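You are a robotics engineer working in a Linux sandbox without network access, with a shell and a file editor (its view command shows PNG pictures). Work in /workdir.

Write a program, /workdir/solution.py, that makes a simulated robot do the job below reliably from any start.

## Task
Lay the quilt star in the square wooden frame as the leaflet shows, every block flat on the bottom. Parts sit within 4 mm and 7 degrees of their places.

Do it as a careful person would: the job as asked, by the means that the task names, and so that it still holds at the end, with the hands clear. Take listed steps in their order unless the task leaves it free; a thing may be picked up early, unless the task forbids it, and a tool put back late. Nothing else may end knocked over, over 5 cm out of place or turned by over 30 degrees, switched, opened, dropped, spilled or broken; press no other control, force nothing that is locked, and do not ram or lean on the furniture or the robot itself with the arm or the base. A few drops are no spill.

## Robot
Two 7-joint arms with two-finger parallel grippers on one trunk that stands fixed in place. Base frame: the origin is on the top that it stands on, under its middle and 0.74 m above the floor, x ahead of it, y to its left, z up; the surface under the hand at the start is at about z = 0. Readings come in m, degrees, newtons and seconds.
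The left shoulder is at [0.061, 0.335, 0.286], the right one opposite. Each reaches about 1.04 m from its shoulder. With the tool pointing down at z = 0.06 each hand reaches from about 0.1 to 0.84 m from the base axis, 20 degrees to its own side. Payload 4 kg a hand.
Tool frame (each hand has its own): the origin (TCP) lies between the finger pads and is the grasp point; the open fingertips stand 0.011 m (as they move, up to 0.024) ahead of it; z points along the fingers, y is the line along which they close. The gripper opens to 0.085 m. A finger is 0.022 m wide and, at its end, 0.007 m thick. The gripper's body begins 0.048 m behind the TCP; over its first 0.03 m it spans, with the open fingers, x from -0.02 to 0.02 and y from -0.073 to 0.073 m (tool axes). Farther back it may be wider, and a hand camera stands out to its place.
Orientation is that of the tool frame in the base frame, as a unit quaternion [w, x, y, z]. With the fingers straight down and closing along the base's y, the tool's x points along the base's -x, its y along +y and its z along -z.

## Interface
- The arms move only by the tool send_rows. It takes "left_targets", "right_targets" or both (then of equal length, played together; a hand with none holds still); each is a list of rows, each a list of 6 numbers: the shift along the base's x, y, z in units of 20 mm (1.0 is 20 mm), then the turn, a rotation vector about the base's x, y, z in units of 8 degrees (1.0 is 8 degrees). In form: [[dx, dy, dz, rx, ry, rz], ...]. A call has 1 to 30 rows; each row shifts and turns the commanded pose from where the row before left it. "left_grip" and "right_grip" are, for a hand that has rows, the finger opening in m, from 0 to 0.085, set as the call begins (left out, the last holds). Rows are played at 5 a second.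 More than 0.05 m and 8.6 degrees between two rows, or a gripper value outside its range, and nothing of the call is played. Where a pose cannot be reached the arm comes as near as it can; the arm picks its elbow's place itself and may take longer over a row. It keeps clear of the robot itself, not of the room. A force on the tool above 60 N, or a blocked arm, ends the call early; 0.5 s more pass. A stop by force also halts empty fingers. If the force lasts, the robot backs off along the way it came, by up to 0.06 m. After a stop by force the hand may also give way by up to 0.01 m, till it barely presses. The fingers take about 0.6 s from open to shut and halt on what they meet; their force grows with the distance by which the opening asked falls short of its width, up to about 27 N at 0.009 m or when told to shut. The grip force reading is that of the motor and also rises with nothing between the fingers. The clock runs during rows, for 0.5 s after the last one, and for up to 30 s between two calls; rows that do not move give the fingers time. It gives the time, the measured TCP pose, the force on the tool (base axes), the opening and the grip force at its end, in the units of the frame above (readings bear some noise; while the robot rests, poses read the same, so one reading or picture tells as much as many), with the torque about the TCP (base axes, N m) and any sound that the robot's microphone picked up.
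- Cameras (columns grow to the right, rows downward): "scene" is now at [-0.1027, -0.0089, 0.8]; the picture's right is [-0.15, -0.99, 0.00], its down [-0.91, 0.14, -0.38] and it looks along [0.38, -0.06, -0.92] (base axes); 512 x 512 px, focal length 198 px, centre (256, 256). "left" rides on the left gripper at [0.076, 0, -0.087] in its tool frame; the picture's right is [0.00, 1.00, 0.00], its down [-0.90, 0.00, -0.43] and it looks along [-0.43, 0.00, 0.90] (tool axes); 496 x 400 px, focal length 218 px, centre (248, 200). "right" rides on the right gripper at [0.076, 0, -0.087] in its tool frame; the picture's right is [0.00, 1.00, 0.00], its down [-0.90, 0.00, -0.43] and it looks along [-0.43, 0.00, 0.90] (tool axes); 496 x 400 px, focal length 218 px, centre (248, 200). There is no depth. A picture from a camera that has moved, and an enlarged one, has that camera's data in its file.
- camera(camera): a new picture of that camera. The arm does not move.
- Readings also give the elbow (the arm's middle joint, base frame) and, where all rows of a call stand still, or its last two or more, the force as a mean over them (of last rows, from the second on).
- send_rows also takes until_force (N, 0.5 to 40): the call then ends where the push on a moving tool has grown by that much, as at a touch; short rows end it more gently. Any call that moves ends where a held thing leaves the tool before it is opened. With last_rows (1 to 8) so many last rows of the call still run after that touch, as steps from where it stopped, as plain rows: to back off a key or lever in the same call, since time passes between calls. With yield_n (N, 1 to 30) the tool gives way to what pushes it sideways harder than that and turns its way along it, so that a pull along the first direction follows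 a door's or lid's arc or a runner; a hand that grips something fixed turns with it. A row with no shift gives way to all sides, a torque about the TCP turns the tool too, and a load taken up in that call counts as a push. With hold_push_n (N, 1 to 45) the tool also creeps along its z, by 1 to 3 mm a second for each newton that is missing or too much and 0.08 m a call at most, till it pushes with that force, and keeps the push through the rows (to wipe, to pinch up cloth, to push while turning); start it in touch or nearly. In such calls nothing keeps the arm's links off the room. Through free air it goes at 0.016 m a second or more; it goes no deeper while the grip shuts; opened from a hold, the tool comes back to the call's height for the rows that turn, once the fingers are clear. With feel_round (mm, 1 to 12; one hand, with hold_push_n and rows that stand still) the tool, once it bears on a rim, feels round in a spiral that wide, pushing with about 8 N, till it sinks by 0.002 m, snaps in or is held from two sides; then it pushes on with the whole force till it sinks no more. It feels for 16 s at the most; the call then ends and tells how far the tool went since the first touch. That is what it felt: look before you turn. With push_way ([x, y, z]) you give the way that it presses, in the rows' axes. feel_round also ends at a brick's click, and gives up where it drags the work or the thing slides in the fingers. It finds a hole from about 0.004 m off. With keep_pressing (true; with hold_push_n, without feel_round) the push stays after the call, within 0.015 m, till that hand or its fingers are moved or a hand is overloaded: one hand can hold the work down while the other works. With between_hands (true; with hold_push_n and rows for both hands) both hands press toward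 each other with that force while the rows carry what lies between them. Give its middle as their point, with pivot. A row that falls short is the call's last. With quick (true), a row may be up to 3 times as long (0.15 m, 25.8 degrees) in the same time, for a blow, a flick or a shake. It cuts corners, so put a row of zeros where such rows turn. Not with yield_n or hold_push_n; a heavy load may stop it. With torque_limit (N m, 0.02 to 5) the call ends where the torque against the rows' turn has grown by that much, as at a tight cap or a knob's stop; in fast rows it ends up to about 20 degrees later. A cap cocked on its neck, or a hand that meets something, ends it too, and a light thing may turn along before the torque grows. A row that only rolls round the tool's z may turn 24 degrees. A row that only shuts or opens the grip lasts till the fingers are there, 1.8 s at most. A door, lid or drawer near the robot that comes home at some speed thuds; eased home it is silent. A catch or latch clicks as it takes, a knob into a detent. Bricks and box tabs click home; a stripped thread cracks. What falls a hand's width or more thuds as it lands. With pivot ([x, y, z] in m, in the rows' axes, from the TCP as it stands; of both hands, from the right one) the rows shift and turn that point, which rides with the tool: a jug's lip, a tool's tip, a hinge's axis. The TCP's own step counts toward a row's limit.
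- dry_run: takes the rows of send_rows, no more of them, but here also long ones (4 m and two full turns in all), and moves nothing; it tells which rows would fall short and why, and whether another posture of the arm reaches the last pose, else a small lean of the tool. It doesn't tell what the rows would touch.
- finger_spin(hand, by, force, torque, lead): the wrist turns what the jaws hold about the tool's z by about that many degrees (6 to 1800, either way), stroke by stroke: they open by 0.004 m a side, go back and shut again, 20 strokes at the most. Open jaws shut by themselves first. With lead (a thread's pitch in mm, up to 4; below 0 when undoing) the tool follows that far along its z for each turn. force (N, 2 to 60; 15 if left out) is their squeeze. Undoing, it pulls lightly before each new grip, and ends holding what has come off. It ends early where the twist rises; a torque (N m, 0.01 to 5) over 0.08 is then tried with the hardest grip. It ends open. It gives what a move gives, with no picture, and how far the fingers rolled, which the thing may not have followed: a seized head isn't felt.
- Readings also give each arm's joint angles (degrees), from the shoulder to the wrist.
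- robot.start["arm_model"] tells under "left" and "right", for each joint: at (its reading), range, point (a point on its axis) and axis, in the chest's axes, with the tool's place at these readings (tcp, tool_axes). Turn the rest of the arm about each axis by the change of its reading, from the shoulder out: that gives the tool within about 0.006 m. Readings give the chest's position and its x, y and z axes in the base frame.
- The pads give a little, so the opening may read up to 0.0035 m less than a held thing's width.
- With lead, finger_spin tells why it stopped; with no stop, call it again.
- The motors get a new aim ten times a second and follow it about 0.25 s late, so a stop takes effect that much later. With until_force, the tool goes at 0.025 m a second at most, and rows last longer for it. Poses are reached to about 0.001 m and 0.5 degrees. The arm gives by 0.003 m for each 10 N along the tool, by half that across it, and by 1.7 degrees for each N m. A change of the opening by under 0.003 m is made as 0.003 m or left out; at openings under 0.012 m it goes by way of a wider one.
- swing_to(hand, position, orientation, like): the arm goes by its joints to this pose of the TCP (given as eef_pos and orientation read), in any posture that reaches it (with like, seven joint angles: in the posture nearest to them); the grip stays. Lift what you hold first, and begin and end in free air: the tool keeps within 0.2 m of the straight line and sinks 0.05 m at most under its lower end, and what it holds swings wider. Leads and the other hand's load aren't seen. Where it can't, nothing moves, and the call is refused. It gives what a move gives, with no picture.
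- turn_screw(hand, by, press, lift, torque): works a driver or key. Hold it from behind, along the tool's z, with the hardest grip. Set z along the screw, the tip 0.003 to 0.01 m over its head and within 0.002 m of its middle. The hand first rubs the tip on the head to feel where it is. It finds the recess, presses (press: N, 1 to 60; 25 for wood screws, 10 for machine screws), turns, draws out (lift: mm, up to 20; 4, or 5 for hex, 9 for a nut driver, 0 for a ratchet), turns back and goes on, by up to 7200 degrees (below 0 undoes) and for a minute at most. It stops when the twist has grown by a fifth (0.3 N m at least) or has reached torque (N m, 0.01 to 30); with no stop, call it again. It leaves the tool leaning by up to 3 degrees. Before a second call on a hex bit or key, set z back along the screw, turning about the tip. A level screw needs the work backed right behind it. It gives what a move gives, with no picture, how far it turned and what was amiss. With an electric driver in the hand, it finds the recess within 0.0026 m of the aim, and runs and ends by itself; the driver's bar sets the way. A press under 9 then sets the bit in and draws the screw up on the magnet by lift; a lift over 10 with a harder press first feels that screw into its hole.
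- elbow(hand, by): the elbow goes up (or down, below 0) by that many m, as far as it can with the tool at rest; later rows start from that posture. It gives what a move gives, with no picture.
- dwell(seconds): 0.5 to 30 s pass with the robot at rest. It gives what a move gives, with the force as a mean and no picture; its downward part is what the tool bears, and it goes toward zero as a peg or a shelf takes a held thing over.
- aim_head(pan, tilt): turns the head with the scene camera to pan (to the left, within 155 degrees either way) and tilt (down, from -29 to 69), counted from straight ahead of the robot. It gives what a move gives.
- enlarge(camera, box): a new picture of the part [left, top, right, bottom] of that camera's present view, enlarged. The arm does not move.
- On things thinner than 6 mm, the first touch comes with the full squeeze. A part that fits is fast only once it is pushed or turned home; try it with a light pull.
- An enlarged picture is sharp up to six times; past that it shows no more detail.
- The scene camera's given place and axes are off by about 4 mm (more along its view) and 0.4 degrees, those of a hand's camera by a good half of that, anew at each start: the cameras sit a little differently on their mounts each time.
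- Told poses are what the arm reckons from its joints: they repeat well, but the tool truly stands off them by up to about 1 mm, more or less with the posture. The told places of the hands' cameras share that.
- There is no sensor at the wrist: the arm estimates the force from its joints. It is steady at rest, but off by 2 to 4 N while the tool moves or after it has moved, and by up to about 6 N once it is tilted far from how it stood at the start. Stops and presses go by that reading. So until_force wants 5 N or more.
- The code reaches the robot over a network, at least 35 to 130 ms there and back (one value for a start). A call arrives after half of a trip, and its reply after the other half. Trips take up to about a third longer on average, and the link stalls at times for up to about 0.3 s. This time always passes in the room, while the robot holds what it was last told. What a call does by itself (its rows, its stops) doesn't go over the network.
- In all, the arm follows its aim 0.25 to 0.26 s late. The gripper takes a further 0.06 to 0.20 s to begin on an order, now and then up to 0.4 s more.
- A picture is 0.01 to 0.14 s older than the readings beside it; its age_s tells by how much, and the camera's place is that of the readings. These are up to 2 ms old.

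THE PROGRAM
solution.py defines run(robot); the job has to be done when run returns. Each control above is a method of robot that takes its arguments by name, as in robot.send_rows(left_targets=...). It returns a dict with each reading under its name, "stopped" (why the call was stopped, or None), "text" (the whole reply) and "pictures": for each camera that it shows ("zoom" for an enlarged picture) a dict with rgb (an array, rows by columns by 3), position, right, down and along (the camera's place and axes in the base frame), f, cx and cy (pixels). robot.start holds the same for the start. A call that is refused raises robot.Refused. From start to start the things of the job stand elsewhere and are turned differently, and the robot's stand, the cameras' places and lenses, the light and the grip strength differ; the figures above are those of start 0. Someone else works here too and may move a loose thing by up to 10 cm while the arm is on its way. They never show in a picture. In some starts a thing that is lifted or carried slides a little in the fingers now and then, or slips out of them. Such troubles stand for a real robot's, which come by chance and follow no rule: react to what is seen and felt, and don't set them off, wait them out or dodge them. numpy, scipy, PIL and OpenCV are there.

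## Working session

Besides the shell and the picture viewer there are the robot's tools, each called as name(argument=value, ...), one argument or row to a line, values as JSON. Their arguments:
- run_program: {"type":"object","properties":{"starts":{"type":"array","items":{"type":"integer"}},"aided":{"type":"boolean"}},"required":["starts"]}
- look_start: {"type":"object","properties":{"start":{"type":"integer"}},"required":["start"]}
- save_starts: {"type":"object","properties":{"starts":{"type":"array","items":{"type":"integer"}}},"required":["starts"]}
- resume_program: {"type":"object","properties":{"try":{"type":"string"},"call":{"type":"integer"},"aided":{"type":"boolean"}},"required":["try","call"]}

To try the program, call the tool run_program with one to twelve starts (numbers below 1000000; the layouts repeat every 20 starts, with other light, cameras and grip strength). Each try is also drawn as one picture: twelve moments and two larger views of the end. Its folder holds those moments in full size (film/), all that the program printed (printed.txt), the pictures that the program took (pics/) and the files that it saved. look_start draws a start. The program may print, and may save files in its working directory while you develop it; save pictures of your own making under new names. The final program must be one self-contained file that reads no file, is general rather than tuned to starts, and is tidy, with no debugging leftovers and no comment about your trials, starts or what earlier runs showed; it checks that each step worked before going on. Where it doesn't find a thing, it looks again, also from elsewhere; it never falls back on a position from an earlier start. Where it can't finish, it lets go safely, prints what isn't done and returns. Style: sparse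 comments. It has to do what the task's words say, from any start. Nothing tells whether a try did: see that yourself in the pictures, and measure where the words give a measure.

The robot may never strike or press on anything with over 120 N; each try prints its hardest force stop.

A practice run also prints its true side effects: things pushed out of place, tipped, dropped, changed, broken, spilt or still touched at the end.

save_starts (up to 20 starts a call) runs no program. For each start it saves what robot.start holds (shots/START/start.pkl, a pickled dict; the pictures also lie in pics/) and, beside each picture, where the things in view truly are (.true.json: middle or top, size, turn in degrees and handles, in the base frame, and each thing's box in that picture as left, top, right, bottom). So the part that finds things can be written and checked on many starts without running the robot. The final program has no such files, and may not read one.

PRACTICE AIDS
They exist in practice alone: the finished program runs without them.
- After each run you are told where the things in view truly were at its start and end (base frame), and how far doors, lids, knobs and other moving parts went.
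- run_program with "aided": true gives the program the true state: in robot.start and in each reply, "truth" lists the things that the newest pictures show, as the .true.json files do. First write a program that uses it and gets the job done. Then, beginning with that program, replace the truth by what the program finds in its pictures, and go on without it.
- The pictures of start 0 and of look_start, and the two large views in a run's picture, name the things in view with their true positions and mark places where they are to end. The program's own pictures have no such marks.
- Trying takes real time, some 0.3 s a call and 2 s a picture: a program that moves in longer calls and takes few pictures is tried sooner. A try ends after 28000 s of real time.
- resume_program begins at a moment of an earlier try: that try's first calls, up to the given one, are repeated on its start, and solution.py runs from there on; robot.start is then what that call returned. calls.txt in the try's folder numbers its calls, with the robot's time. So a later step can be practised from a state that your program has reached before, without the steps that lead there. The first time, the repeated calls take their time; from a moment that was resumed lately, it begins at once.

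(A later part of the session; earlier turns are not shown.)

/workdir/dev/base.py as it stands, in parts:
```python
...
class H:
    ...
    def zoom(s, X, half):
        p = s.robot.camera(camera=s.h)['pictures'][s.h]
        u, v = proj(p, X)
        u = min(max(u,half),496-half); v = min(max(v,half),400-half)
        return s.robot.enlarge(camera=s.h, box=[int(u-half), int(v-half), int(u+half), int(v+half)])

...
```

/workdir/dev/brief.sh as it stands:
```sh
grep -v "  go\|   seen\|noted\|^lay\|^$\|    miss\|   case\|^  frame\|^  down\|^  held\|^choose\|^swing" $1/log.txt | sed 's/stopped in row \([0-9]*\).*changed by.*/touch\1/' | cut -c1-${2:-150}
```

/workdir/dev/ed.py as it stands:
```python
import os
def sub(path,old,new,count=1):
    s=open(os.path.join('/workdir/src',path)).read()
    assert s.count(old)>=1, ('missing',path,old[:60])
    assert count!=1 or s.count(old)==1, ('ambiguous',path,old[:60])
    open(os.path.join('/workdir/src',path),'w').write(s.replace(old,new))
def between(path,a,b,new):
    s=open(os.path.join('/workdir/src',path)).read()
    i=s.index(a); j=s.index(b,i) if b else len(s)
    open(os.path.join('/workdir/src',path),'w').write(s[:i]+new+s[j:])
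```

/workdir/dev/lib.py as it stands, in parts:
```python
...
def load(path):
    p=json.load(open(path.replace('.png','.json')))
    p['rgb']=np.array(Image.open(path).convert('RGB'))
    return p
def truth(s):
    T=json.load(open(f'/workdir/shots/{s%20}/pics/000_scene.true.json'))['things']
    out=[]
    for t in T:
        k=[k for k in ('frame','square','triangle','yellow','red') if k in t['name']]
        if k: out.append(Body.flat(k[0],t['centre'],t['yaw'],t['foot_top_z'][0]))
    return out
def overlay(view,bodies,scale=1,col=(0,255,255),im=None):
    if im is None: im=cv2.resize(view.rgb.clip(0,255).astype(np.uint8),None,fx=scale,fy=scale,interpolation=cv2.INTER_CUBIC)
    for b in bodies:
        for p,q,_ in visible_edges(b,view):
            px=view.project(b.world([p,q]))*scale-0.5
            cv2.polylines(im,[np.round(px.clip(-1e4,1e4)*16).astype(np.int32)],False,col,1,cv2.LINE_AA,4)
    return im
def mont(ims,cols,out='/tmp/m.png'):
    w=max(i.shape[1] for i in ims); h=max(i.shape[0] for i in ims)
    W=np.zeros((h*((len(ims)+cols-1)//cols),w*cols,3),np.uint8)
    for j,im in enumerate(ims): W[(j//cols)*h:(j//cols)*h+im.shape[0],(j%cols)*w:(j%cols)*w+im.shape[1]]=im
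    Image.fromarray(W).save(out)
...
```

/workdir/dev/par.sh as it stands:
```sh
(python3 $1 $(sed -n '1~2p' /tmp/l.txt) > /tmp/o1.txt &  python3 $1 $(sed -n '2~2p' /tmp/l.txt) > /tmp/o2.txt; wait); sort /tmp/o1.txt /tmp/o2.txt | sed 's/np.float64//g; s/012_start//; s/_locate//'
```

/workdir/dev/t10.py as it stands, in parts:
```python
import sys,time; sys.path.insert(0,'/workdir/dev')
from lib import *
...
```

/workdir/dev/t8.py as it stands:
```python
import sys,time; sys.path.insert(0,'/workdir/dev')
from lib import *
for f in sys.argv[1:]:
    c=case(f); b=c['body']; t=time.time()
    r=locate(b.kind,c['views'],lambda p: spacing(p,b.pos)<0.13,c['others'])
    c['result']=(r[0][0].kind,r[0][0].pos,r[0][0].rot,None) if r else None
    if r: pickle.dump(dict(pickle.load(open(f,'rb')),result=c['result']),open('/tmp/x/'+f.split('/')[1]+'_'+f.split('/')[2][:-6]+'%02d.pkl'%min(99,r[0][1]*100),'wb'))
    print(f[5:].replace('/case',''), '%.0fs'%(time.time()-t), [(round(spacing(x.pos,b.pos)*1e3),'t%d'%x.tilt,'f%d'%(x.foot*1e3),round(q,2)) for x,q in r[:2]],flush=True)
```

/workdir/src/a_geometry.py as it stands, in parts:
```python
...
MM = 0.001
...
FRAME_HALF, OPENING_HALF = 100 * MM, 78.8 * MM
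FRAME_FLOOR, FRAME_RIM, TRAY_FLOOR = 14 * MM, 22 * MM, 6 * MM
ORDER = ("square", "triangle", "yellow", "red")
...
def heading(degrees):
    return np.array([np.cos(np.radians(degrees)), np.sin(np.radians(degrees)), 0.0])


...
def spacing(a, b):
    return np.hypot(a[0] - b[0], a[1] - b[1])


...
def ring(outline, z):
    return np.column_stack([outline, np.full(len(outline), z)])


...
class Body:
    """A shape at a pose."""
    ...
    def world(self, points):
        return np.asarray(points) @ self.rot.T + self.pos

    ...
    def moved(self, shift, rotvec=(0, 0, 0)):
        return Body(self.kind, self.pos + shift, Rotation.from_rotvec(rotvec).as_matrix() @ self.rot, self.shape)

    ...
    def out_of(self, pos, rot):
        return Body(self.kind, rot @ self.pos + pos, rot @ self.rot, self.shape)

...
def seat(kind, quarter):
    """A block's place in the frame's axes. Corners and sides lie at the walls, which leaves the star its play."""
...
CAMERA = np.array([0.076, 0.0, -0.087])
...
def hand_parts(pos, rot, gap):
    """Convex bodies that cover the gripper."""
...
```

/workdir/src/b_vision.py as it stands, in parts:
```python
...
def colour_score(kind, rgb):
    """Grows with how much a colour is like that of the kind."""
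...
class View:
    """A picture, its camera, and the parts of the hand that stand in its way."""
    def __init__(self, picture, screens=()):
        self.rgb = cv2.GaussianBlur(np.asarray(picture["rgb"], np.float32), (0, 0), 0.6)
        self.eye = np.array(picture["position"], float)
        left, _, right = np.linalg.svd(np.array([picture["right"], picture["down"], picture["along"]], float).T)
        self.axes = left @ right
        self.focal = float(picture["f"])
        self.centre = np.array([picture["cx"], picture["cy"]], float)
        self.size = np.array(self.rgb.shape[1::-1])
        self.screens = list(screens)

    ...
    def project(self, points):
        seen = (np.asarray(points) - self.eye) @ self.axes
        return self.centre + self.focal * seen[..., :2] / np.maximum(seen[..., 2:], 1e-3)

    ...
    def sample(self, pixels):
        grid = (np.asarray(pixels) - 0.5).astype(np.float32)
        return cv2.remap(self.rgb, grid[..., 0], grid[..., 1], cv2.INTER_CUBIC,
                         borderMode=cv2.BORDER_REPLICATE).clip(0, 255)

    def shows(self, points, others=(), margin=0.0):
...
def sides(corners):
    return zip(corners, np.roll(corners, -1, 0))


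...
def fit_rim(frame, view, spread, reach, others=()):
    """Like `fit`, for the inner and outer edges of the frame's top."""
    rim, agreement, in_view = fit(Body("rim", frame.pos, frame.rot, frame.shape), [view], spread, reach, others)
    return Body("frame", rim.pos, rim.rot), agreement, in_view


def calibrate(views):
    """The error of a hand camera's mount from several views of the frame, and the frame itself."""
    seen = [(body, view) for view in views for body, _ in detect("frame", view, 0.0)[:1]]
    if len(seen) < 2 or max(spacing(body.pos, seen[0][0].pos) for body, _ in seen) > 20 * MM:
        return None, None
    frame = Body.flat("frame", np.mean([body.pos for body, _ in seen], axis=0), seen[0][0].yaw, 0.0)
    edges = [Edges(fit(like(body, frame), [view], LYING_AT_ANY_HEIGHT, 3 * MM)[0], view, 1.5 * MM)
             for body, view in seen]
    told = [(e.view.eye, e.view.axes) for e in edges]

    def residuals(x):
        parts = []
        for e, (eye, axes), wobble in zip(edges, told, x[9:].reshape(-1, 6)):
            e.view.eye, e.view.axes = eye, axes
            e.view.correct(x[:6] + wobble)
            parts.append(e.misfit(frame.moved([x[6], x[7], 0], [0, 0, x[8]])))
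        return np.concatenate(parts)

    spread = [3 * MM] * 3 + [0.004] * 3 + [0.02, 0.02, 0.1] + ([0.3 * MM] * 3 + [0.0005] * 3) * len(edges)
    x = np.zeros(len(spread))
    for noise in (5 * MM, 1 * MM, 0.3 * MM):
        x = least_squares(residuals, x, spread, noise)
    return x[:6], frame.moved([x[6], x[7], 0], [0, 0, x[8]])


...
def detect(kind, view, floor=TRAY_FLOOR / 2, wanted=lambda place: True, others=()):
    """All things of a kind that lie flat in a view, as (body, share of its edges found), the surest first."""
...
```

```bash
cd /workdir; bash dev/brief.sh runs/016_start11 170 | tail -120; cat /tmp/o1.txt /tmp/o2.txt | wc -l; pgrep -af t8.py | cut -c1-60
```

```text
take left [333.0 251.6 15.3] -70 slant 0 cost 0 open 0.04183
  look [3.7 1.7 2.9] -0.5 foot 5.7 1 1
take left [485.2 252.7 14.2] -69 slant 0 cost 0 open 0.04183
  look [3.7 -0.0 4.4] -0.6 foot 6.1 1 1
take left [412.6 225.2 14.0] -62 slant 0 cost 0 open 0.04183
  look [2.5 0.9 4.3] 0.2 foot 5.8 1 1
  PUSHED? [-0.1 0.0 -0.0] 0.48 0.74
TROUBLE the frame is not where it was
  places 120 648 78 0.8502
aside [422.0 312.0 18.5] -158 tilt 0
survey frames (([405.5 14.4 7.1],-0.6,0.79),([429.1 14.2 9.5],-0.3,0.73))
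  PUSHED? [3.1 1.3 0.2] -0.32 0.76
take left [418.3 309.9 15.1] -1 slant 0 cost 0 open 0.04183
  elbow l 0.05 [25.5 25.7 65.2] [-0.3 0.4 0.4]
  look [4.4 1.3 3.0] 0.2 foot 5.6 1 1
  PUSHED? [0.3 -0.3 0.3] 0.54 0.77
TROUBLE the frame is not where it was
  places 120 595 78 0.7975
aside [326.0 264.0 18.5] 22 tilt 0
survey frames (([430.1 14.1 8.7],-0.4,0.66),([407.8 14.7 4.0],-0.6,0.66))
  PUSHED? [11.8 1.6 0.4] -0.18 0.54
  weak (triangle,1) 0.42 0.79
  weak (square,0) 0.31 0.84
  weak (square,3) 0.34 0.76
  weak (square,1) 0.39 0.73
  weak (square,2) 0.38 0.88
  weak (triangle,3) 0.42 0.62
  weak (triangle,0) 0 1
  weak (triangle,2) 0.13 1
  weak (yellow,3) 0 1
  weak (yellow,1) 0 1
   locate yellow 2.9 s (([425.0 -25.0 27.1],3,0.98),([393.0 55.8 27.0],3,0.92))
relocate yellow [413.6 55.6 26.8] [425.0 -25.0 27.1] 3 0.98
  loose yellow [425.0 -25.1 26.5] -68 tilt 0 foot 14
   locate yellow 6.2 s (([391.9 56.1 25.6],1,0.9),([425.8 -34.1 42.6],38,0.3))
relocate yellow [445.8 -25.1 26.8] [391.9 56.1 25.6] 1 0.9
relocate yellow [392.1 55.9 26.5] [392.8 55.5 26.3] 0 0.86
  loose yellow [392.8 55.5 26.5] 112 tilt 0 foot 14
   locate triangle 23.9 s (([346.6 17.3 21.4],2,0.91),([407.3 -47.6 22.6],2,0.89),([471.9 15.5 22.5],1,0.79))
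relocate triangle [367.6 17.3 23.0] [346.6 17.3 21.4] 2 0.91
  loose triangle [346.9 17.2 22.5] -91 tilt 0 foot 14
   locate triangle 67.2 s (([409.1 78.3 21.6],4,0.9),([470.5 15.4 23.8],8,0.87),([559.1 -6.8 40.9],75,0.45))
relocate triangle [492.1 15.0 22.8] [409.1 78.3 21.6] 4 0.9
relocate triangle [409.6 78.4 22.5] [410.3 78.0 21.7] 0 0.96
  loose triangle [410.4 77.9 22.5] 179 tilt 0 foot 14
relocate triangle [428.2 -47.4 22.8] [407.5 -47.6 23.5] 0 0.9
  loose triangle [407.3 -47.6 22.5] -1 tilt 0 foot 14
   locate square 8.3 s (([351.8 -39.2 22.2],2,0.88),([464.6 -40.9 22.2],4,0.58),([353.0 73.2 21.6],6,0.52))
relocate square [372.4 -39.6 22.8] [351.8 -39.2 22.2] 2 0.88
  loose square [351.9 -39.2 22.5] 179 tilt 0 foot 14
   locate square 2.4 s (([465.5 69.4 23.1],0,0.92),([353.8 72.2 23.0],1,0.76))
relocate square [374.2 72.6 22.8] [465.5 69.4 23.1] 0 0.92
  loose square [465.6 69.4 22.5] -91 tilt 0 foot 14
   locate square 2.5 s (([463.1 -41.0 21.2],3,0.97))
relocate square [484.8 -41.3 22.8] [463.1 -41.0 21.2] 3 0.97
  loose square [463.3 -41.0 22.5] -1 tilt 0 foot 14
   locate square 5.9 s (([354.4 70.1 34.2],32,0.32),([467.6 -33.4 34.8],59,0.27),([473.4 62.2 45.5],55,0.12))
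relocate square [486.2 69.9 22.8] [354.4 70.1 34.2] 32 0.32
survey frames (([407.0 14.7 5.5],-0.6,0.79),([429.5 14.1 9.2],-0.4,0.68))
   locate square 1 s (([345.1 70.2 32.2],14,0.89),([448.6 67.0 37.8],6,0.82))
   locate square 1.4 s (([352.3 71.2 19.3],12,0.98),([453.4 69.6 30.4],75,0.84))
   locate square 0 s ()
   locate square 0 s ()
   locate square 1.7 s (([466.1 70.4 26.5],9,0.98),([372.8 492.4 34.8],28,0.61))
   locate square 0 s ()
   locate square 1.2 s (([465.3 -60.3 48.7],4,0.96),([360.7 -52.4 40.5],1,0.81),([351.3 -28.4 12.7],1,0.42))
TROUBLE a square block was not found
relocate triangle [473.9 14.6 10.9] [473.4 16.1 21.1] 0 0.83
  loose triangle [473.2 16.5 22.5] 89 tilt 0 foot 14
relocate square [358.6 72.7 9.5] [355.6 74.4 22.9] 0 0.98
  loose square [355.5 74.3 22.5] 0 tilt 0 foot 14
relocate triangle [429.3 78.1 22.8] [411.8 79.5 21.6] 0 0.91
  loose triangle [411.9 79.6 22.5] 179 tilt 0 foot 14
survey frames (([407.0 14.7 5.4],-0.6,0.8),([429.3 14.2 9.3],-0.3,0.68))
relocate square [467.3 70.6 11.1] [464.9 69.6 22.1] 0 0.93
survey frames (([407.2 14.7 5.0],-0.6,0.8),([429.8 14.2 8.8],-0.3,0.66))
take left [425.0 -25.1 26.5] -46 slant 0 cost 0.8 open 0.04183
  check [-0.7 -0.2 0.0] -0.9 0.99 0.73
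  places 120 751 77 0.59
aside [242.0 48.0 18.5] -69 tilt 0
survey frames (([405.5 14.4 7.1],-0.6,0.8),([429.8 14.2 8.9],-0.3,0.66))
take left [392.8 55.5 26.5] -46 slant 0 cost 0.8 open 0.04183
  check [-0.3 -0.3 0.0] -0.2 0.91 1
  places 120 719 79 0.5221
aside [410.0 228.0 18.5] 112 tilt 0
survey frames (([407.3 14.7 4.9],-0.6,0.79),([429.4 14.2 9.2],-0.3,0.67))
take left [411.9 79.6 22.5] -1 slant 0 cost 0.8 open 0.04182
  check [-2.3 -1.8 0.0] 0.1 0.95 1
  places 120 688 76 0.6465
aside [458.0 288.0 14.5] 179 tilt 0
survey frames (([405.5 14.6 7.1],-0.6,0.78),([429.6 14.3 9.0],-0.3,0.66))
take left [407.3 -47.6 22.5] -1 slant 0 cost 0.7 open 0.04182
  check [0.2 0.2 0.0] 0.2 1 0.99
  places 120 574 76 0.7269
aside [170.0 0.0 14.5] -121 tilt 0
take left [351.9 -39.2 22.5] 269 slant 0 cost 0 open 0.055
  check [-0.7 -0.0 0.0] 0 0.99 0.73
take left [463.3 -41.0 22.5] 269 slant 0 cost 0 open 0.055
  check [-0.4 -0.3 0.0] 0.1 0.99 0.73
take left [355.5 74.3 22.5] 0 slant 0 cost 0 open 0.052
  check [-2.1 -2.2 0.0] -0.7 1 1
take left [346.9 17.2 22.5] 269 slant 0 cost 15 open 0.04182
  check [-0.2 0.5 0.0] 0 0.96 1
take left [473.2 16.5 22.5] 269 slant 0 cost 0.1 open 0.04182
  check [-2.2 -2.0 0.0] -0.2 0.98 1
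take left [453.8 287.5 10.6] -1 slant 0 cost 0 open 0.04182
  look [4.8 0.7 4.7] -0.5 foot 6.8 0.96 1
  second look foot 7.2 0.97
take left [172.1 0.4 8.5] 239 slant 0 cost 0 open 0.04182
  look [-0.4 1.5 -0.9] 0 foot -0.9 0.94 1
  second look foot 1.2 0.99
  neighbour yellow [4.6 3.0 -2.8] 0.96 1
relocate triangle [172.1 0.4 8.5] [171.5 1.5 7.0] 0 0.85
  loose triangle [171.8 1.3 8.5] -121 tilt 0 foot 0
take left [171.8 1.3 8.5] 239 slant 0 cost 0 open 0.04182
  check [-0.2 0.5 0.0] -0.1 0.96 1
take left [406.8 226.1 14.8] -46 slant 0 cost 0 open 0.04183
  look [3.8 0.6 3.7] -0.4 foot 6 1 1
take left [242.4 51.2 10.7] -45 slant 0 cost 0 open 0.04183
  look [-0.7 -0.6 1.8] 0.1 foot 0 1 1
96
```

```bash
cd /workdir && cat /tmp/t8_out.txt | cut -c1-130 | head -100; grep -c PUSHED runs/016_start11/log.txt; grep "^  frame\|PUSHED" runs/016_start11/log.txt | head -60 | cut -c1-60 | paste - - -; ls runs/016_start11/pics | wc -l
```

```text
014_start11_007_triangle_78.pkl 42s [(92, 't3', 'f5', (0.78)), (106, 't58', 'f6', (0.42))]
014_start11_026_triangle_92.pkl 28s [(106, 't1', 'f14', (0.92)), (23, 't6', 'f13', (0.89))]
014_start11_027_triangle_94.pkl 13s [(75, 't2', 'f12', (0.94)), (22, 't1', 'f11', (0.89))]
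014_start11_028_triangle_89.pkl 39s [(23, 't10', 'f11', (0.91)), (75, 't2', 'f13', (0.89))]
014_start11_029_triangle_37.pkl 39s [(75, 't78', 'f18', (0.37)), (118, 't81', 'f1', (0.36))]
014_start12_012_triangle_83.pkl 25s [(82, 't16', 'f-1', (0.83)), (62, 't59', 'f38', (0.4))]
014_start13_004_triangle_90.pkl 10s [(84, 't1', 'f6', (0.9)), (71, 't89', 'f3', (0.2))]
014_start13_006_triangle_85.pkl 18s [(64, 't0', 'f-1', (0.85)), (121, 't21', 'f5', (0.18))]
014_start13_009_triangle_81.pkl 38s [(3, 't80', 'f14', (0.77)), (83, 't82', 'f29', (0.44))]
014_start13_011_triangle_89.pkl 18s [(3, 't0', 'f1', (0.89)), (46, 't87', 'f16', (0.05))]
014_start15_011_triangle_63.pkl 35s [(21, 't87', 'f13', (0.79)), (104, 't89', 'f10', (0.41))]
014_start15_013_triangle_74.pkl 39s [(0, 't88', 'f14', (0.76)), (66, 't3', 'f32', (0.39))]
014_start15_015_triangle_81.pkl 26s [(12, 't89', 'f1', (0.79)), (113, 't89', 'f4', (0.04))]
014_start15_017_triangle_98.pkl 4s [(6, 't3', 'f0', (0.98))]
014_start16_002_triangle_50.pkl 33s [(65, 't88', 'f0', (0.85)), (114, 't13', 'f7', (0.5))]
014_start16_004_triangle_76.pkl 39s [(96, 't88', 'f0', (0.73)), (68, 't88', 'f16', (0.41))]
014_start16_006_triangle_84.pkl 26s [(7, 't2', 'f-1', (0.84)), (95, 't89', 'f13', (0.46))]
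014_start16_008_triangle_60.pkl 31s [(14, 't88', 'f14', (0.83)), (116, 't87', 'f10', (0.42))]
014_start16_010_triangle_79.pkl 34s [(1, 't88', 'f14', (0.8)), (81, 't85', 'f19', (0.3))]
014_start16_012_triangle_41.pkl 29s [(11, 't89', 'f0', (0.73)), (70, 't42', 'f31', (0.36))]
014_start16_014_triangle_97.pkl 14s [(36, 't1', 'f6', (0.97)), (110, 't18', 'f-2', (0.29))]
014_start16_016_triangle_69.pkl 34s [(2, 't88', 'f14', (0.87)), (120, 't59', 'f12', (0.49))]
014_start16_018_triangle_58.pkl 28s [(1, 't88', 'f15', (0.8)), (98, 't89', 'f11', (0.29))]
014_start16_020_triangle_63.pkl 25s [(5, 't88', 'f15', (0.86)), (109, 't4', 'f-4', (0.6))]
014_start16_022_triangle_82.pkl 24s [(3, 't88', 'f14', (0.84)), (118, 't87', 'f4', (0.45))]
014_start16_024_triangle_87.pkl 27s [(4, 't0', 'f0', (0.9)), (103, 't1', 'f10', (0.52))]
014_start16_026_triangle_42.pkl 39s [(66, 't88', 'f6', (0.84)), (60, 't11', 'f7', (0.42))]
014_start16_027_triangle_36.pkl 36s [(78, 't88', 'f6', (0.82)), (90, 't87', 'f13', (0.38))]
014_start16_028_triangle_53.pkl 62s [(2, 't88', 'f5', (0.77)), (81, 't63', 'f0', (0.48))]
014_start16_029_triangle_78.pkl 40s [(80, 't89', 'f6', (0.81)), (95, 't89', 'f8', (0.41))]
014_start16_030_triangle_51.pkl 59s [(40, 't65', 'f32', (0.47)), (104, 't89', 'f10', (0.34))]
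014_start16_031_triangle_94.pkl 12s [(7, 't1', 'f4', (0.94))]
014_start16_032_triangle_18.pkl 36s [(106, 't87', 'f11', (0.24)), (115, 't88', 'f6', (0.17))]
015_start11_015_triangle_81.pkl 29s [(34, 't87', 'f6', (0.81)), (8, 't89', 'f23', (0.39))]
015_start11_017_triangle_78.pkl 25s [(13, 't88', 'f0', (0.78)), (95, 't78', 'f21', (0.36))]
015_start11_019_triangle_82.pkl 20s [(8, 't2', 'f-1', (0.82)), (18, 't87', 'f13', (0.37))]
015_start11_021_triangle_93.pkl 14s [(17, 't15', 'f0', (0.93)), (34, 't56', 'f3', (0.36))]
015_start11_022_triangle_91.pkl 8s [(1, 't13', 'f0', (0.91)), (99, 't60', 'f18', (0.25))]
015_start11_024_triangle_87.pkl 39s [(2, 't9', 'f0', (0.87)), (50, 't88', 'f0', (0.31))]
015_start11_025_triangle_88.pkl 32s [(0, 't12', 'f1', (0.88)), (35, 't3', 'f-5', (0.57))]
015_start11_026_triangle_86.pkl 38s [(1, 't13', 'f0', (0.86)), (34, 't20', 'f3', (0.52))]
015_start11_027_triangle_93.pkl 13s [(0, 't13', 'f0', (0.93)), (84, 't52', 'f36', (0.22))]
015_start11_028_triangle_91.pkl 17s [(0, 't11', 'f0', (0.91)), (91, 't58', 'f24', (0.19))]
015_start11_029_triangle_91.pkl 15s [(1, 't12', 'f0', (0.91)), (86, 't48', 'f35', (0.22))]
015_start11_030_triangle_90.pkl 27s [(2, 't17', 'f2', (0.9)), (101, 't88', 'f11', (0.24))]
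015_start11_031_triangle_85.pkl 44s [(1, 't13', 'f1', (0.85)), (30, 't87', 'f18', (0.46))]
015_start11_032_triangle_90.pkl 33s [(0, 't13', 'f0', (0.9)), (44, 't87', 'f2', (0.47))]
015_start11_033_triangle_89.pkl 46s [(0, 't13', 'f0', (0.89)), (41, 't87', 'f11', (0.45))]
015_start11_034_triangle_91.pkl 13s [(1, 't13', 'f0', (0.91))]
015_start11_035_triangle_87.pkl 34s [(0, 't11', 'f0', (0.87)), (64, 't88', 'f10', (0.46))]
015_start11_036_triangle_93.pkl 6s [(0, 't15', 'f0', (0.93))]
015_start11_037_triangle_88.pkl 30s [(1, 't13', 'f-1', (0.88)), (94, 't88', 'f11', (0.22))]
015_start11_038_triangle_88.pkl 28s [(1, 't11', 'f0', (0.88)), (100, 't81', 'f8', (0.35))]
015_start11_039_triangle_92.pkl 8s [(1, 't12', 'f1', (0.92)), (59, 't89', 'f23', (0.52))]
015_start11_040_triangle_83.pkl 40s [(0, 't14', 'f1', (0.83)), (37, 't89', 'f13', (0.5))]
015_start11_041_triangle_89.pkl 22s [(0, 't12', 'f0', (0.89)), (94, 't89', 'f4', (0.17))]
015_start11_042_triangle_87.pkl 29s [(1, 't15', 'f0', (0.87)), (104, 't83', 'f12', (0.23))]
015_start11_043_triangle_92.pkl 8s [(1, 't18', 'f0', (0.92)), (90, 't81', 'f0', (0.19))]
015_start11_044_triangle_90.pkl 23s [(1, 't13', 'f0', (0.9)), (59, 't86', 'f4', (0.41))]
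015_start11_045_triangle_87.pkl 33s [(1, 't13', 'f0', (0.87)), (35, 't0', 'f-5', (0.61))]
015_start11_046_triangle_87.pkl 34s [(0, 't8', 'f0', (0.87)), (78, 't77', 'f1', (0.27))]
015_start11_047_triangle_88.pkl 40s [(0, 't14', 'f1', (0.88)), (35, 't6', 'f-5', (0.54))]
015_start11_048_triangle_84.pkl 30s [(1, 't12', 'f0', (0.84)), (78, 't88', 'f10', (0.26))]
015_start11_049_triangle_88.pkl 33s [(1, 't13', 'f0', (0.88)), (83, 't89', 'f4', (0.5))]
015_start11_050_triangle_86.pkl 35s [(2, 't9', 'f0', (0.86)), (102, 't89', 'f9', (0.29))]
015_start14_030_triangle_83.pkl 33s [(64, 't89', 'f6', (0.83)), (129, 't44', 'f-3', (0.22))]
015_start14_031_triangle_84.pkl 46s [(0, 't89', 'f5', (0.84)), (60, 't84', 'f6', (0.24))]
015_start14_032_triangle_93.pkl 12s [(8, 't1', 'f5', (0.93))]
015_start14_033_triangle_79.pkl 24s [(71, 't89', 'f6', (0.78)), (26, 't85', 'f8', (0.39))]
015_start14_034_triangle_87.pkl 42s [(0, 't89', 'f6', (0.87)), (25, 't88', 'f15', (0.32))]
015_start14_035_triangle_89.pkl 49s [(3, 't6', 'f4', (0.89)), (97, 't86', 'f4', (0.26))]
015_start14_036_triangle_39.pkl 37s [(48, 't88', 'f5', (0.72)), (45, 't89', 'f4', (0.35))]
015_start16_008_triangle_94.pkl 12s [(27, 't28', 'f0', (0.94)), (127, 't42', 'f11', (0.28))]
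015_start16_010_triangle_91.pkl 41s [(36, 't3', 'f0', (0.91)), (92, 't1', 'f7', (0.51))]
015_start16_012_triangle_74.pkl 38s [(53, 't88', 'f0', (0.74)), (104, 't89', 'f6', (0.36))]
015_start16_014_triangle_78.pkl 30s [(0, 't88', 'f0', (0.78)), (44, 't53', 'f19', (0.32))]
015_start16_016_triangle_93.pkl 16s [(10, 't5', 'f-1', (0.93)), (104, 't49', 'f28', (0.43))]
015_start17_004_triangle_92.pkl 11s [(51, 't2', 'f14', (0.92)), (10, 't85', 'f21', (0.34))]
015_start17_006_triangle_84.pkl 42s [(31, 't88', 'f15', (0.84)), (9, 't85', 'f20', (0.26))]
015_start17_010_triangle_84.pkl 19s [(11, 't89', 'f1', (0.84)), (98, 't79', 'f15', (0.42))]
015_start17_014_triangle_95.pkl 11s [(7, 't7', 'f0', (0.95))]
015_start17_016_triangle_97.pkl 4s [(29, 't2', 'f0', (0.97))]
015_start17_018_triangle_82.pkl 34s [(71, 't88', 'f6', (0.82)), (49, 't79', 'f17', (0.44))]
015_start17_020_triangle_76.pkl 25s [(1, 't88', 'f7', (0.76)), (91, 't53', 'f3', (0.37))]
015_start17_022_triangle_98.pkl 13s [(7, 't1', 'f7', (0.98)), (116, 't85', 'f4', (0.15))]
015_start17_024_triangle_98.pkl 11s [(39, 't1', 'f4', (0.98))]
015_start17_026_triangle_70.pkl 39s [(50, 't84', 'f7', (0.7)), (38, 't2', 'f1', (0.39))]
015_start17_027_triangle_74.pkl 44s [(3, 't79', 'f7', (0.74)), (98, 't86', 'f4', (0.36))]
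015_start17_028_triangle_95.pkl 9s [(5, 't5', 'f0', (0.95))]
015_start18_028_triangle_99.pkl 12s [(10, 't2', 'f14', (0.99)), (96, 't57', 'f16', (0.42))]
015_start18_029_triangle_81.pkl 26s [(105, 't1', 'f7', (0.81)), (81, 't40', 'f13', (0.29))]
015_start18_032_triangle_84.pkl 47s [(0, 't2', 'f13', (0.84)), (67, 't63', 'f46', (0.45))]
015_start19_008_triangle_97.pkl 6s [(97, 't3', 'f12', (0.97))]
015_start19_010_triangle_99.pkl 9s [(13, 't1', 'f13', (0.99))]
015_start19_012_triangle_95.pkl 7s [(44, 't4', 'f-2', (0.95)), (56, 't57', 'f30', (0.42))]
015_start19_014_triangle_89.pkl 33s [(13, 't1', 'f13', (0.89)), (107, 't83', 'f13', (0.37))]
4
  frame [0.9 -0.5 0.0] -0.03 0.88	  frame [-0.8 -0.3 -0.7] 0.08 0.91	  frame [-1.8 -1.0 0.5] -0.1 0.86
  frame [0.1 0.0 0.4] 0.06 0.9	  frame [0.0 0.2 0.4] 0.02 0.91	  frame [-0.1 -0.1 0.6] -0.03 0.9
  frame [0.1 -0.2 0.3] -0.05 0.93	  frame [0.3 0.5 0.2] 0.01 0.84	  frame [-0.4 1.8 0.4] 0.17 0.82
  frame [2.1 1.1 -0.3] 0.02 0.91	  frame [-0.6 0.0 0.0] -0.09 0.93	  frame [-0.0 -0.0 -0.1] 0.1 0.92
  frame [0.2 0.0 -0.2] 0 0.93	  frame [-0.3 0.1 -0.3] 0.03 0.95	  frame [-0.1 -0.2 -0.2] -0.08 0.92
  frame [0.4 0.3 -0.1] 0.03 0.91	  frame [-1.9 -2.2 0.3] -0.02 0.85	  frame [0.1 0.3 0.1] 0.02 0.98
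  frame [-0.1 -0.5 -0.1] -0 1	  frame [0.1 0.1 0.1] 0.02 1	  frame [-0.1 0.1 -0.0] 0.41 0.72
  PUSHED? [-0.1 0.0 -0.0] 0.48 0.74	  frame [3.1 1.3 0.2] -0.32 0.75	  PUSHED? [3.1 1.3 0.2] -0.32 0.76
  frame [0.5 0.1 0.4] 0.03 0.73	  PUSHED? [0.3 -0.3 0.3] 0.54 0.77	  frame [-0.7 1.5 0.3] -0.5 0.43
  PUSHED? [11.8 1.6 0.4] -0.18 0.54	  frame [1.8 0.5 0.4] -0.21 1	  frame [0.2 0.2 0.5] -0.02 0.96
  frame [0.2 0.4 0.4] -0.05 1	  frame [-0.8 -0.4 -0.2] 0.09 0.94	  frame [-0.3 0.4 0.2] -0.19 0.89
  frame [0.2 -0.2 -0.0] 0.06 1	  frame [-0.2 0.3 -0.1] -0.04 0.79	  frame [0.4 -0.7 -0.0] 0.03 1
  frame [-0.2 0.5 0.4] -0.05 0.97	  frame [0.2 -0.6 0.3] -0.07 1	  frame [-0.1 0.8 0.6] 0.01 0.99
  frame [0.2 0.0 0.5] -0.05 1	  frame [-0.3 -0.4 -0.1] -0.05 0.99	  frame [-0.3 -0.0 -0.2] 0.09 1
  frame [0.5 0.3 0.3] -0.06 0.98	  frame [-0.5 0.3 -0.3] -0.01 1	  frame [0.3 -0.9 0.4] -0.06 0.97
  frame [-0.0 0.7 0.2] 0.1 0.99	  frame [0.1 -0.5 -0.0] 0.03 1	  frame [0.7 -0.3 0.1] 0.12 1
  frame [-0.7 0.3 0.4] -0.12 0.85		
482
```

```bash
cd /workdir && cat > /tmp/t.py <<'E'
import sys,time; sys.path.insert(0,'/workdir/dev')
from lib import *
fs=sorted(glob.glob('runs/016_start11/pics/*zoom.png'), key=lambda f:int(os.path.basename(f).split('_')[0]))
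H=[f for f in fs if json.load(open(f.replace('.png','.json')))['position'][2]>0.6]
print([os.path.basename(f)[:4] for f in H[1::3]])
ims=[]
for f in H[1::3][:7]:
    v=View(load(f)); r=detect('frame',v,0.0)
    print(f,[((b.pos*1e3).round(1),round(q,2)) for b,q in r])
    if len(r)>1:
        for b,q in r:
            im=overlay(v,[Body('rim',b.pos,b.rot,b.shape)],2); p=(v.project(r[0][0].pos)*2).astype(int)
            ims.append(im[max(0,p[1]-240):p[1]+240,max(0,p[0]-260):p[0]+260])
mont(ims[-2:],2)
E
python3 /tmp/t.py
```

```text
['1022', '1063', '1216', '1227', '1252', '1350', '1448', '1474', '1581', '1626', '1639', '1657', '1676', '1694']
runs/016_start11/pics/1022_zoom.png [(array([404.4,  19.2,   2.7]), np.float64(0.79))]
runs/016_start11/pics/1063_zoom.png [(array([404.4,  19.2,   2.7]), np.float64(0.78))]
runs/016_start11/pics/1216_zoom.png [(array([403.2,  18.5,   4.6]), np.float64(0.85))]
runs/016_start11/pics/1227_zoom.png [(array([403.4,  18.6,   4.4]), np.float64(0.84))]
runs/016_start11/pics/1252_zoom.png [(array([403.3,  20. ,   4.3]), np.float64(0.84))]
runs/016_start11/pics/1350_zoom.png [(array([403. ,  19.9,   5.1]), np.float64(0.81)), (array([425. ,  19.3,   9.5]), np.float64(0.7))]
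runs/016_start11/pics/1448_zoom.png [(array([402.7,  19.8,   5.8]), np.float64(0.79)), (array([424.9,  19.3,   9.5]), np.float64(0.73))]
```

View /tmp/m.png

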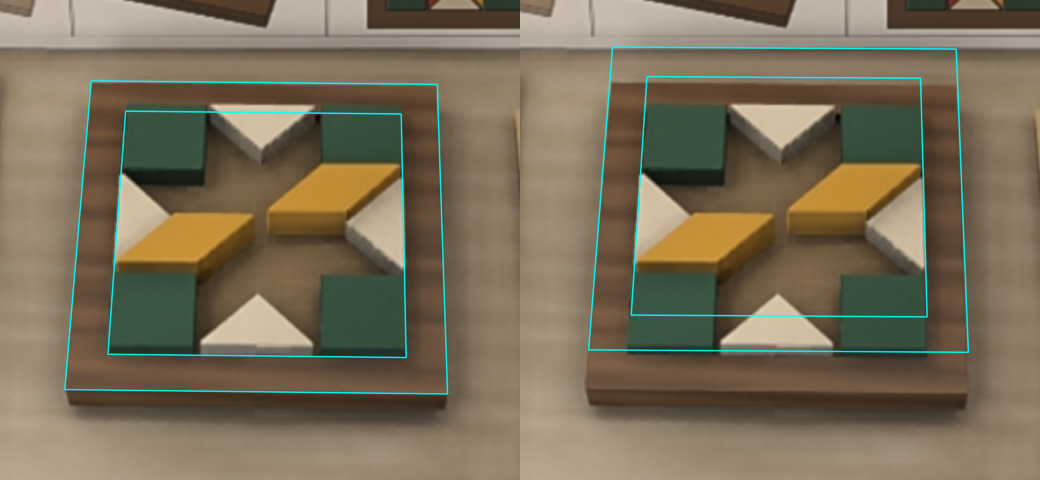

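```bash
cd /workdir && python3 - <<'E'
import sys; sys.path.insert(0,'dev')
from ed import *
sub('b_vision.py','''def calibrate(views):''','''def brown_share(frame, view, others):
    """The share of the rim that has the colour of the rest of it; low if outer edges were taken for inner ones."""
    middle = ring(np.array(_SQUARE) * (OPENING_HALF + FRAME_HALF) / 2, FRAME_RIM / 2)
    points = frame.world(np.vstack([np.linspace(a, b, 20) for a, b in sides(middle)]))
    points = points[view.shows(points, others, 2 * MM)]
    if not len(points):
        return 0.0
    scores = colour_score("frame", view.sample(view.project(points)[None]))
    return (scores > np.percentile(scores, 60) - 0.5).mean()


def calibrate(views):''')
E
cat > dev/t11.py <<'E'
import sys,time; sys.path.insert(0,'/workdir/dev')
from lib import *
for d in sys.argv[1:]:
    s=int(d.split('start')[1]); T=[b for b in truth(s) if b.kind=='frame'][0]
    fs=sorted(glob.glob(d+'/pics/*.png'), key=lambda f:int(os.path.basename(f).split('_')[0]))
    laid=[seat(k,q).out_of(T.pos,T.rot) for k in ORDER for q in range(4)]
    rows=[]
    for f in fs[:170:2]:
        p=load(f); v=View(p)
        if v.eye[2]<0.6:
            R=v.axes@np.array([[0,1,0],[-.9,0,-.43],[-.43,0,.9]]); 
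            if 'zoom' in f and v.focal>420: continue
            v.screens=hand_parts(v.eye-R@CAMERA,R,0.045)
        fr,a,iv=fit_rim(T,v,(0.02,0.02,0.003,0,0,0.05),10*MM,laid)
        fr,a,iv=fit_rim(fr,v,(0.02,0.02,0.003,0,0,0.05),4*MM,laid)
        if a<0.7 or iv<0.35 or spacing(fr.pos,T.pos)>0.012: continue
        rows.append([v.eye[2]>0.6,brown_share(fr,v,laid)]+[max(brown_share(fr.moved(0.0212*heading(fr.yaw+k)),v,[]) for k in (0,90,180,270))])
    rows=np.array(rows)
    for h in (1,0):
        r=rows[rows[:,0]==h]
        if len(r): print(d[5:],'head' if h else 'hand',len(r),'true min/med %.2f %.2f'%(r[:,1].min(),np.median(r[:,1])),'phantom max/med %.2f %.2f'%(r[:,2].max(),np.median(r[:,2])),flush=True)
E
ls -d runs/011_* runs/012_* runs/013* runs/014_* runs/015_start1[789] > /tmp/l.txt; time bash dev/par.sh dev/t11.py
```

```text
011_start0 hand 11 true min/med 0.95 1.00 phantom max/med 1.00 1.00
011_start0 head 4 true min/med 1.00 1.00 phantom max/med 1.00 0.98
011_start2 hand 15 true min/med 1.00 1.00 phantom max/med 1.00 0.87
011_start2 head 7 true min/med 1.00 1.00 phantom max/med 1.00 0.89
011_start3 hand 18 true min/med 1.00 1.00 phantom max/med 1.00 0.93
011_start3 head 3 true min/med 1.00 1.00 phantom max/med 1.00 0.91
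011_start4 hand 18 true min/med 1.00 1.00 phantom max/med 1.00 0.94
011_start4 head 2 true min/med 1.00 1.00 phantom max/med 1.00 0.94
011_start5 hand 18 true min/med 0.68 1.00 phantom max/med 1.00 0.93
011_start5 head 4 true min/med 1.00 1.00 phantom max/med 1.00 0.97
011_start7 hand 9 true min/med 1.00 1.00 phantom max/med 0.98 0.89
011_start7 head 28 true min/med 1.00 1.00 phantom max/med 1.00 0.83
0 hand 18 true min/med 0.98 1.00 phantom max/med 1.00 0.94
0 head 12 true min/med 1.00 1.00 phantom max/med 1.00 0.88
10 hand 12 true min/med 0.95 1.00 phantom max/med 1.00 0.90
6 hand 25 true min/med 1.00 1.00 phantom max/med 1.00 0.88
6 head 4 true min/med 1.00 1.00 phantom max/med 1.00 0.94
7 hand 17 true min/med 0.93 1.00 phantom max/med 1.00 0.90
7 head 2 true min/med 1.00 1.00 phantom max/med 1.00 0.92
8 hand 19 true min/med 1.00 1.00 phantom max/med 1.00 0.95
8 head 5 true min/med 1.00 1.00 phantom max/med 0.99 0.85
9 hand 8 true min/med 0.98 1.00 phantom max/med 1.00 0.96
9 head 1 true min/med 1.00 1.00 phantom max/med 1.00 1.00
013_start1 hand 1 true min/med 1.00 1.00 phantom max/med 1.00 1.00
013_start1 head 1 true min/med 1.00 1.00 phantom max/med 1.00 1.00
014_start11 hand 29 true min/med 1.00 1.00 phantom max/med 1.00 0.94
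014_start11 head 7 true min/med 1.00 1.00 phantom max/med 1.00 0.90
014_start12 hand 27 true min/med 1.00 1.00 phantom max/med 1.00 0.95
014_start12 head 4 true min/med 1.00 1.00 phantom max/med 1.00 1.00
014_start13 hand 27 true min/med 0.95 1.00 phantom max/med 1.00 0.93
014_start13 head 1 true min/med 1.00 1.00 phantom max/med 1.00 1.00
014_start14 hand 18 true min/med 0.85 0.97 phantom max/med 1.00 1.00
014_start15 hand 27 true min/med 1.00 1.00 phantom max/med 1.00 0.93
014_start15 head 3 true min/med 1.00 1.00 phantom max/med 1.00 0.90
014_start16 hand 20 true min/med 0.97 1.00 phantom max/med 1.00 0.91
014_start16 head 14 true min/med 1.00 1.00 phantom max/med 1.00 0.91
015_start17 hand 29 true min/med 0.64 1.00 phantom max/med 1.00 0.91
015_start18 hand 25 true min/med 0.84 1.00 phantom max/med 1.00 0.88
015_start18 head 9 true min/med 1.00 1.00 phantom max/med 1.00 0.86
015_start19 hand 27 true min/med 0.89 1.00 phantom max/med 1.00 0.86
015_start19 head 9 true min/med 1.00 1.00 phantom max/med 1.00 0.80
real	0m34.270s
user	0m57.955s
sys	0m1.753s
```

```bash
cd /workdir && for th in 0.35 0.25; do sed -i "s/np.percentile(scores, 60) - 0\.[0-9]*/np.percentile(scores, 60) - $th/" src/b_vision.py; echo == $th; bash dev/par.sh dev/t11.py | awk '{print $1,$2,$6,$7,$10,$11}' | paste - - - ; python3 - <<'E'
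import sys,time; sys.path.insert(0,'/workdir/dev')
from lib import *
for n in (1350,1448,1474,1581):
    v=View(load(f'runs/016_start11/pics/{n}_zoom.png')); r=detect('frame',v,0.0)
    print([(round(b.pos[0]*1e3),round(q,2),round(brown_share(b,v,[]),2)) for b,q in r])
E
done
```

```text
== 0.35
011_start0 hand 0.95 1.00 1.00 0.84	011_start0 head 1.00 1.00 1.00 0.92	011_start2 hand 0.92 1.00 0.96 0.71
011_start2 head 1.00 1.00 1.00 0.82	011_start3 hand 0.90 0.99 0.99 0.72	011_start3 head 1.00 1.00 1.00 0.85
011_start4 hand 0.88 1.00 1.00 0.74	011_start4 head 1.00 1.00 1.00 0.91	011_start5 hand 0.56 0.91 1.00 0.85
011_start5 head 1.00 1.00 0.96 0.96	011_start7 hand 0.99 1.00 0.88 0.71	011_start7 head 1.00 1.00 0.89 0.83
0 hand 0.76 1.00 1.00 0.83	0 head 1.00 1.00 1.00 0.85	10 hand 0.95 1.00 1.00 0.85
6 hand 0.78 1.00 1.00 0.77	6 head 1.00 1.00 1.00 0.93	7 hand 0.81 1.00 1.00 0.79
7 head 1.00 1.00 0.89 0.86	8 hand 0.98 1.00 1.00 0.86	8 head 1.00 1.00 0.89 0.85
9 hand 0.98 1.00 1.00 0.85	9 head 1.00 1.00 0.88 0.88	013_start1 hand 1.00 1.00 1.00 1.00
013_start1 head 1.00 1.00 0.86 0.86	014_start11 hand 0.72 1.00 0.98 0.79	014_start11 head 1.00 1.00 1.00 0.89
014_start12 hand 0.91 1.00 1.00 0.82	014_start12 head 1.00 1.00 0.96 0.92	014_start13 hand 0.81 0.98 0.97 0.80
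014_start13 head 1.00 1.00 1.00 1.00	014_start14 hand 0.61 0.86 1.00 0.91	014_start15 hand 0.77 1.00 0.97 0.74
014_start15 head 1.00 1.00 0.95 0.90	014_start16 hand 0.76 1.00 1.00 0.78	014_start16 head 1.00 1.00 1.00 0.88
015_start17 hand 0.60 0.93 1.00 0.78	015_start18 hand 0.71 0.98 1.00 0.77	015_start18 head 1.00 1.00 1.00 0.84
015_start19 hand 0.73 1.00 1.00 0.80	015_start19 head 1.00 1.00 1.00 0.78	
[(403, np.float64(0.81), np.float64(1.0)), (425, np.float64(0.7), np.float64(0.52))]
[(403, np.float64(0.79), np.float64(1.0)), (425, np.float64(0.73), np.float64(0.52))]
[(403, np.float64(0.8), np.float64(1.0)), (426, np.float64(0.66), np.float64(0.54))]
[(403, np.float64(0.79), np.float64(1.0)), (425, np.float64(0.68), np.float64(0.52))]
== 0.25
011_start0 hand 0.79 0.97 1.00 0.81	011_start0 head 1.00 1.00 0.98 0.86	011_start2 hand 0.81 0.93 0.91 0.69
011_start2 head 1.00 1.00 1.00 0.80	011_start3 hand 0.74 0.89 0.90 0.68	011_start3 head 1.00 1.00 1.00 0.85
011_start4 hand 0.74 0.96 0.97 0.69	011_start4 head 1.00 1.00 0.84 0.83	011_start5 hand 0.50 0.73 0.95 0.75
011_start5 head 0.99 1.00 0.85 0.85	011_start7 hand 0.87 0.93 0.79 0.68	011_start7 head 1.00 1.00 0.81 0.81
0 hand 0.58 0.98 1.00 0.74	0 head 1.00 1.00 0.98 0.82	10 hand 0.85 1.00 0.97 0.80
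6 hand 0.66 0.97 0.97 0.71	6 head 0.96 1.00 1.00 0.87	7 hand 0.70 0.89 1.00 0.72
7 head 1.00 1.00 0.81 0.76	8 hand 0.70 0.98 0.95 0.75	8 head 1.00 1.00 0.85 0.84
9 hand 0.89 0.99 0.97 0.74	9 head 1.00 1.00 0.75 0.75	013_start1 hand 1.00 1.00 0.95 0.95
013_start1 head 1.00 1.00 0.75 0.75	014_start11 hand 0.62 0.92 0.92 0.71	014_start11 head 1.00 1.00 1.00 0.84
014_start12 hand 0.74 0.95 0.99 0.76	014_start12 head 1.00 1.00 0.82 0.80	014_start13 hand 0.71 0.87 0.92 0.70
014_start13 head 1.00 1.00 0.89 0.89	014_start14 hand 0.58 0.86 0.97 0.79	014_start15 hand 0.62 0.92 0.81 0.69
014_start15 head 1.00 1.00 0.90 0.85	014_start16 hand 0.66 0.94 0.95 0.73	014_start16 head 0.99 1.00 0.86 0.81
015_start17 hand 0.55 0.77 0.97 0.70	015_start18 hand 0.60 0.85 1.00 0.68	015_start18 head 0.96 0.97 1.00 0.79
015_start19 hand 0.60 0.94 1.00 0.73	015_start19 head 0.98 1.00 1.00 0.76	
[(403, np.float64(0.81), np.float64(1.0)), (425, np.float64(0.7), np.float64(0.51))]
[(403, np.float64(0.79), np.float64(1.0)), (425, np.float64(0.73), np.float64(0.5))]
[(403, np.float64(0.8), np.float64(1.0)), (426, np.float64(0.66), np.float64(0.51))]
[(403, np.float64(0.79), np.float64(1.0)), (425, np.float64(0.68), np.float64(0.5))]
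```

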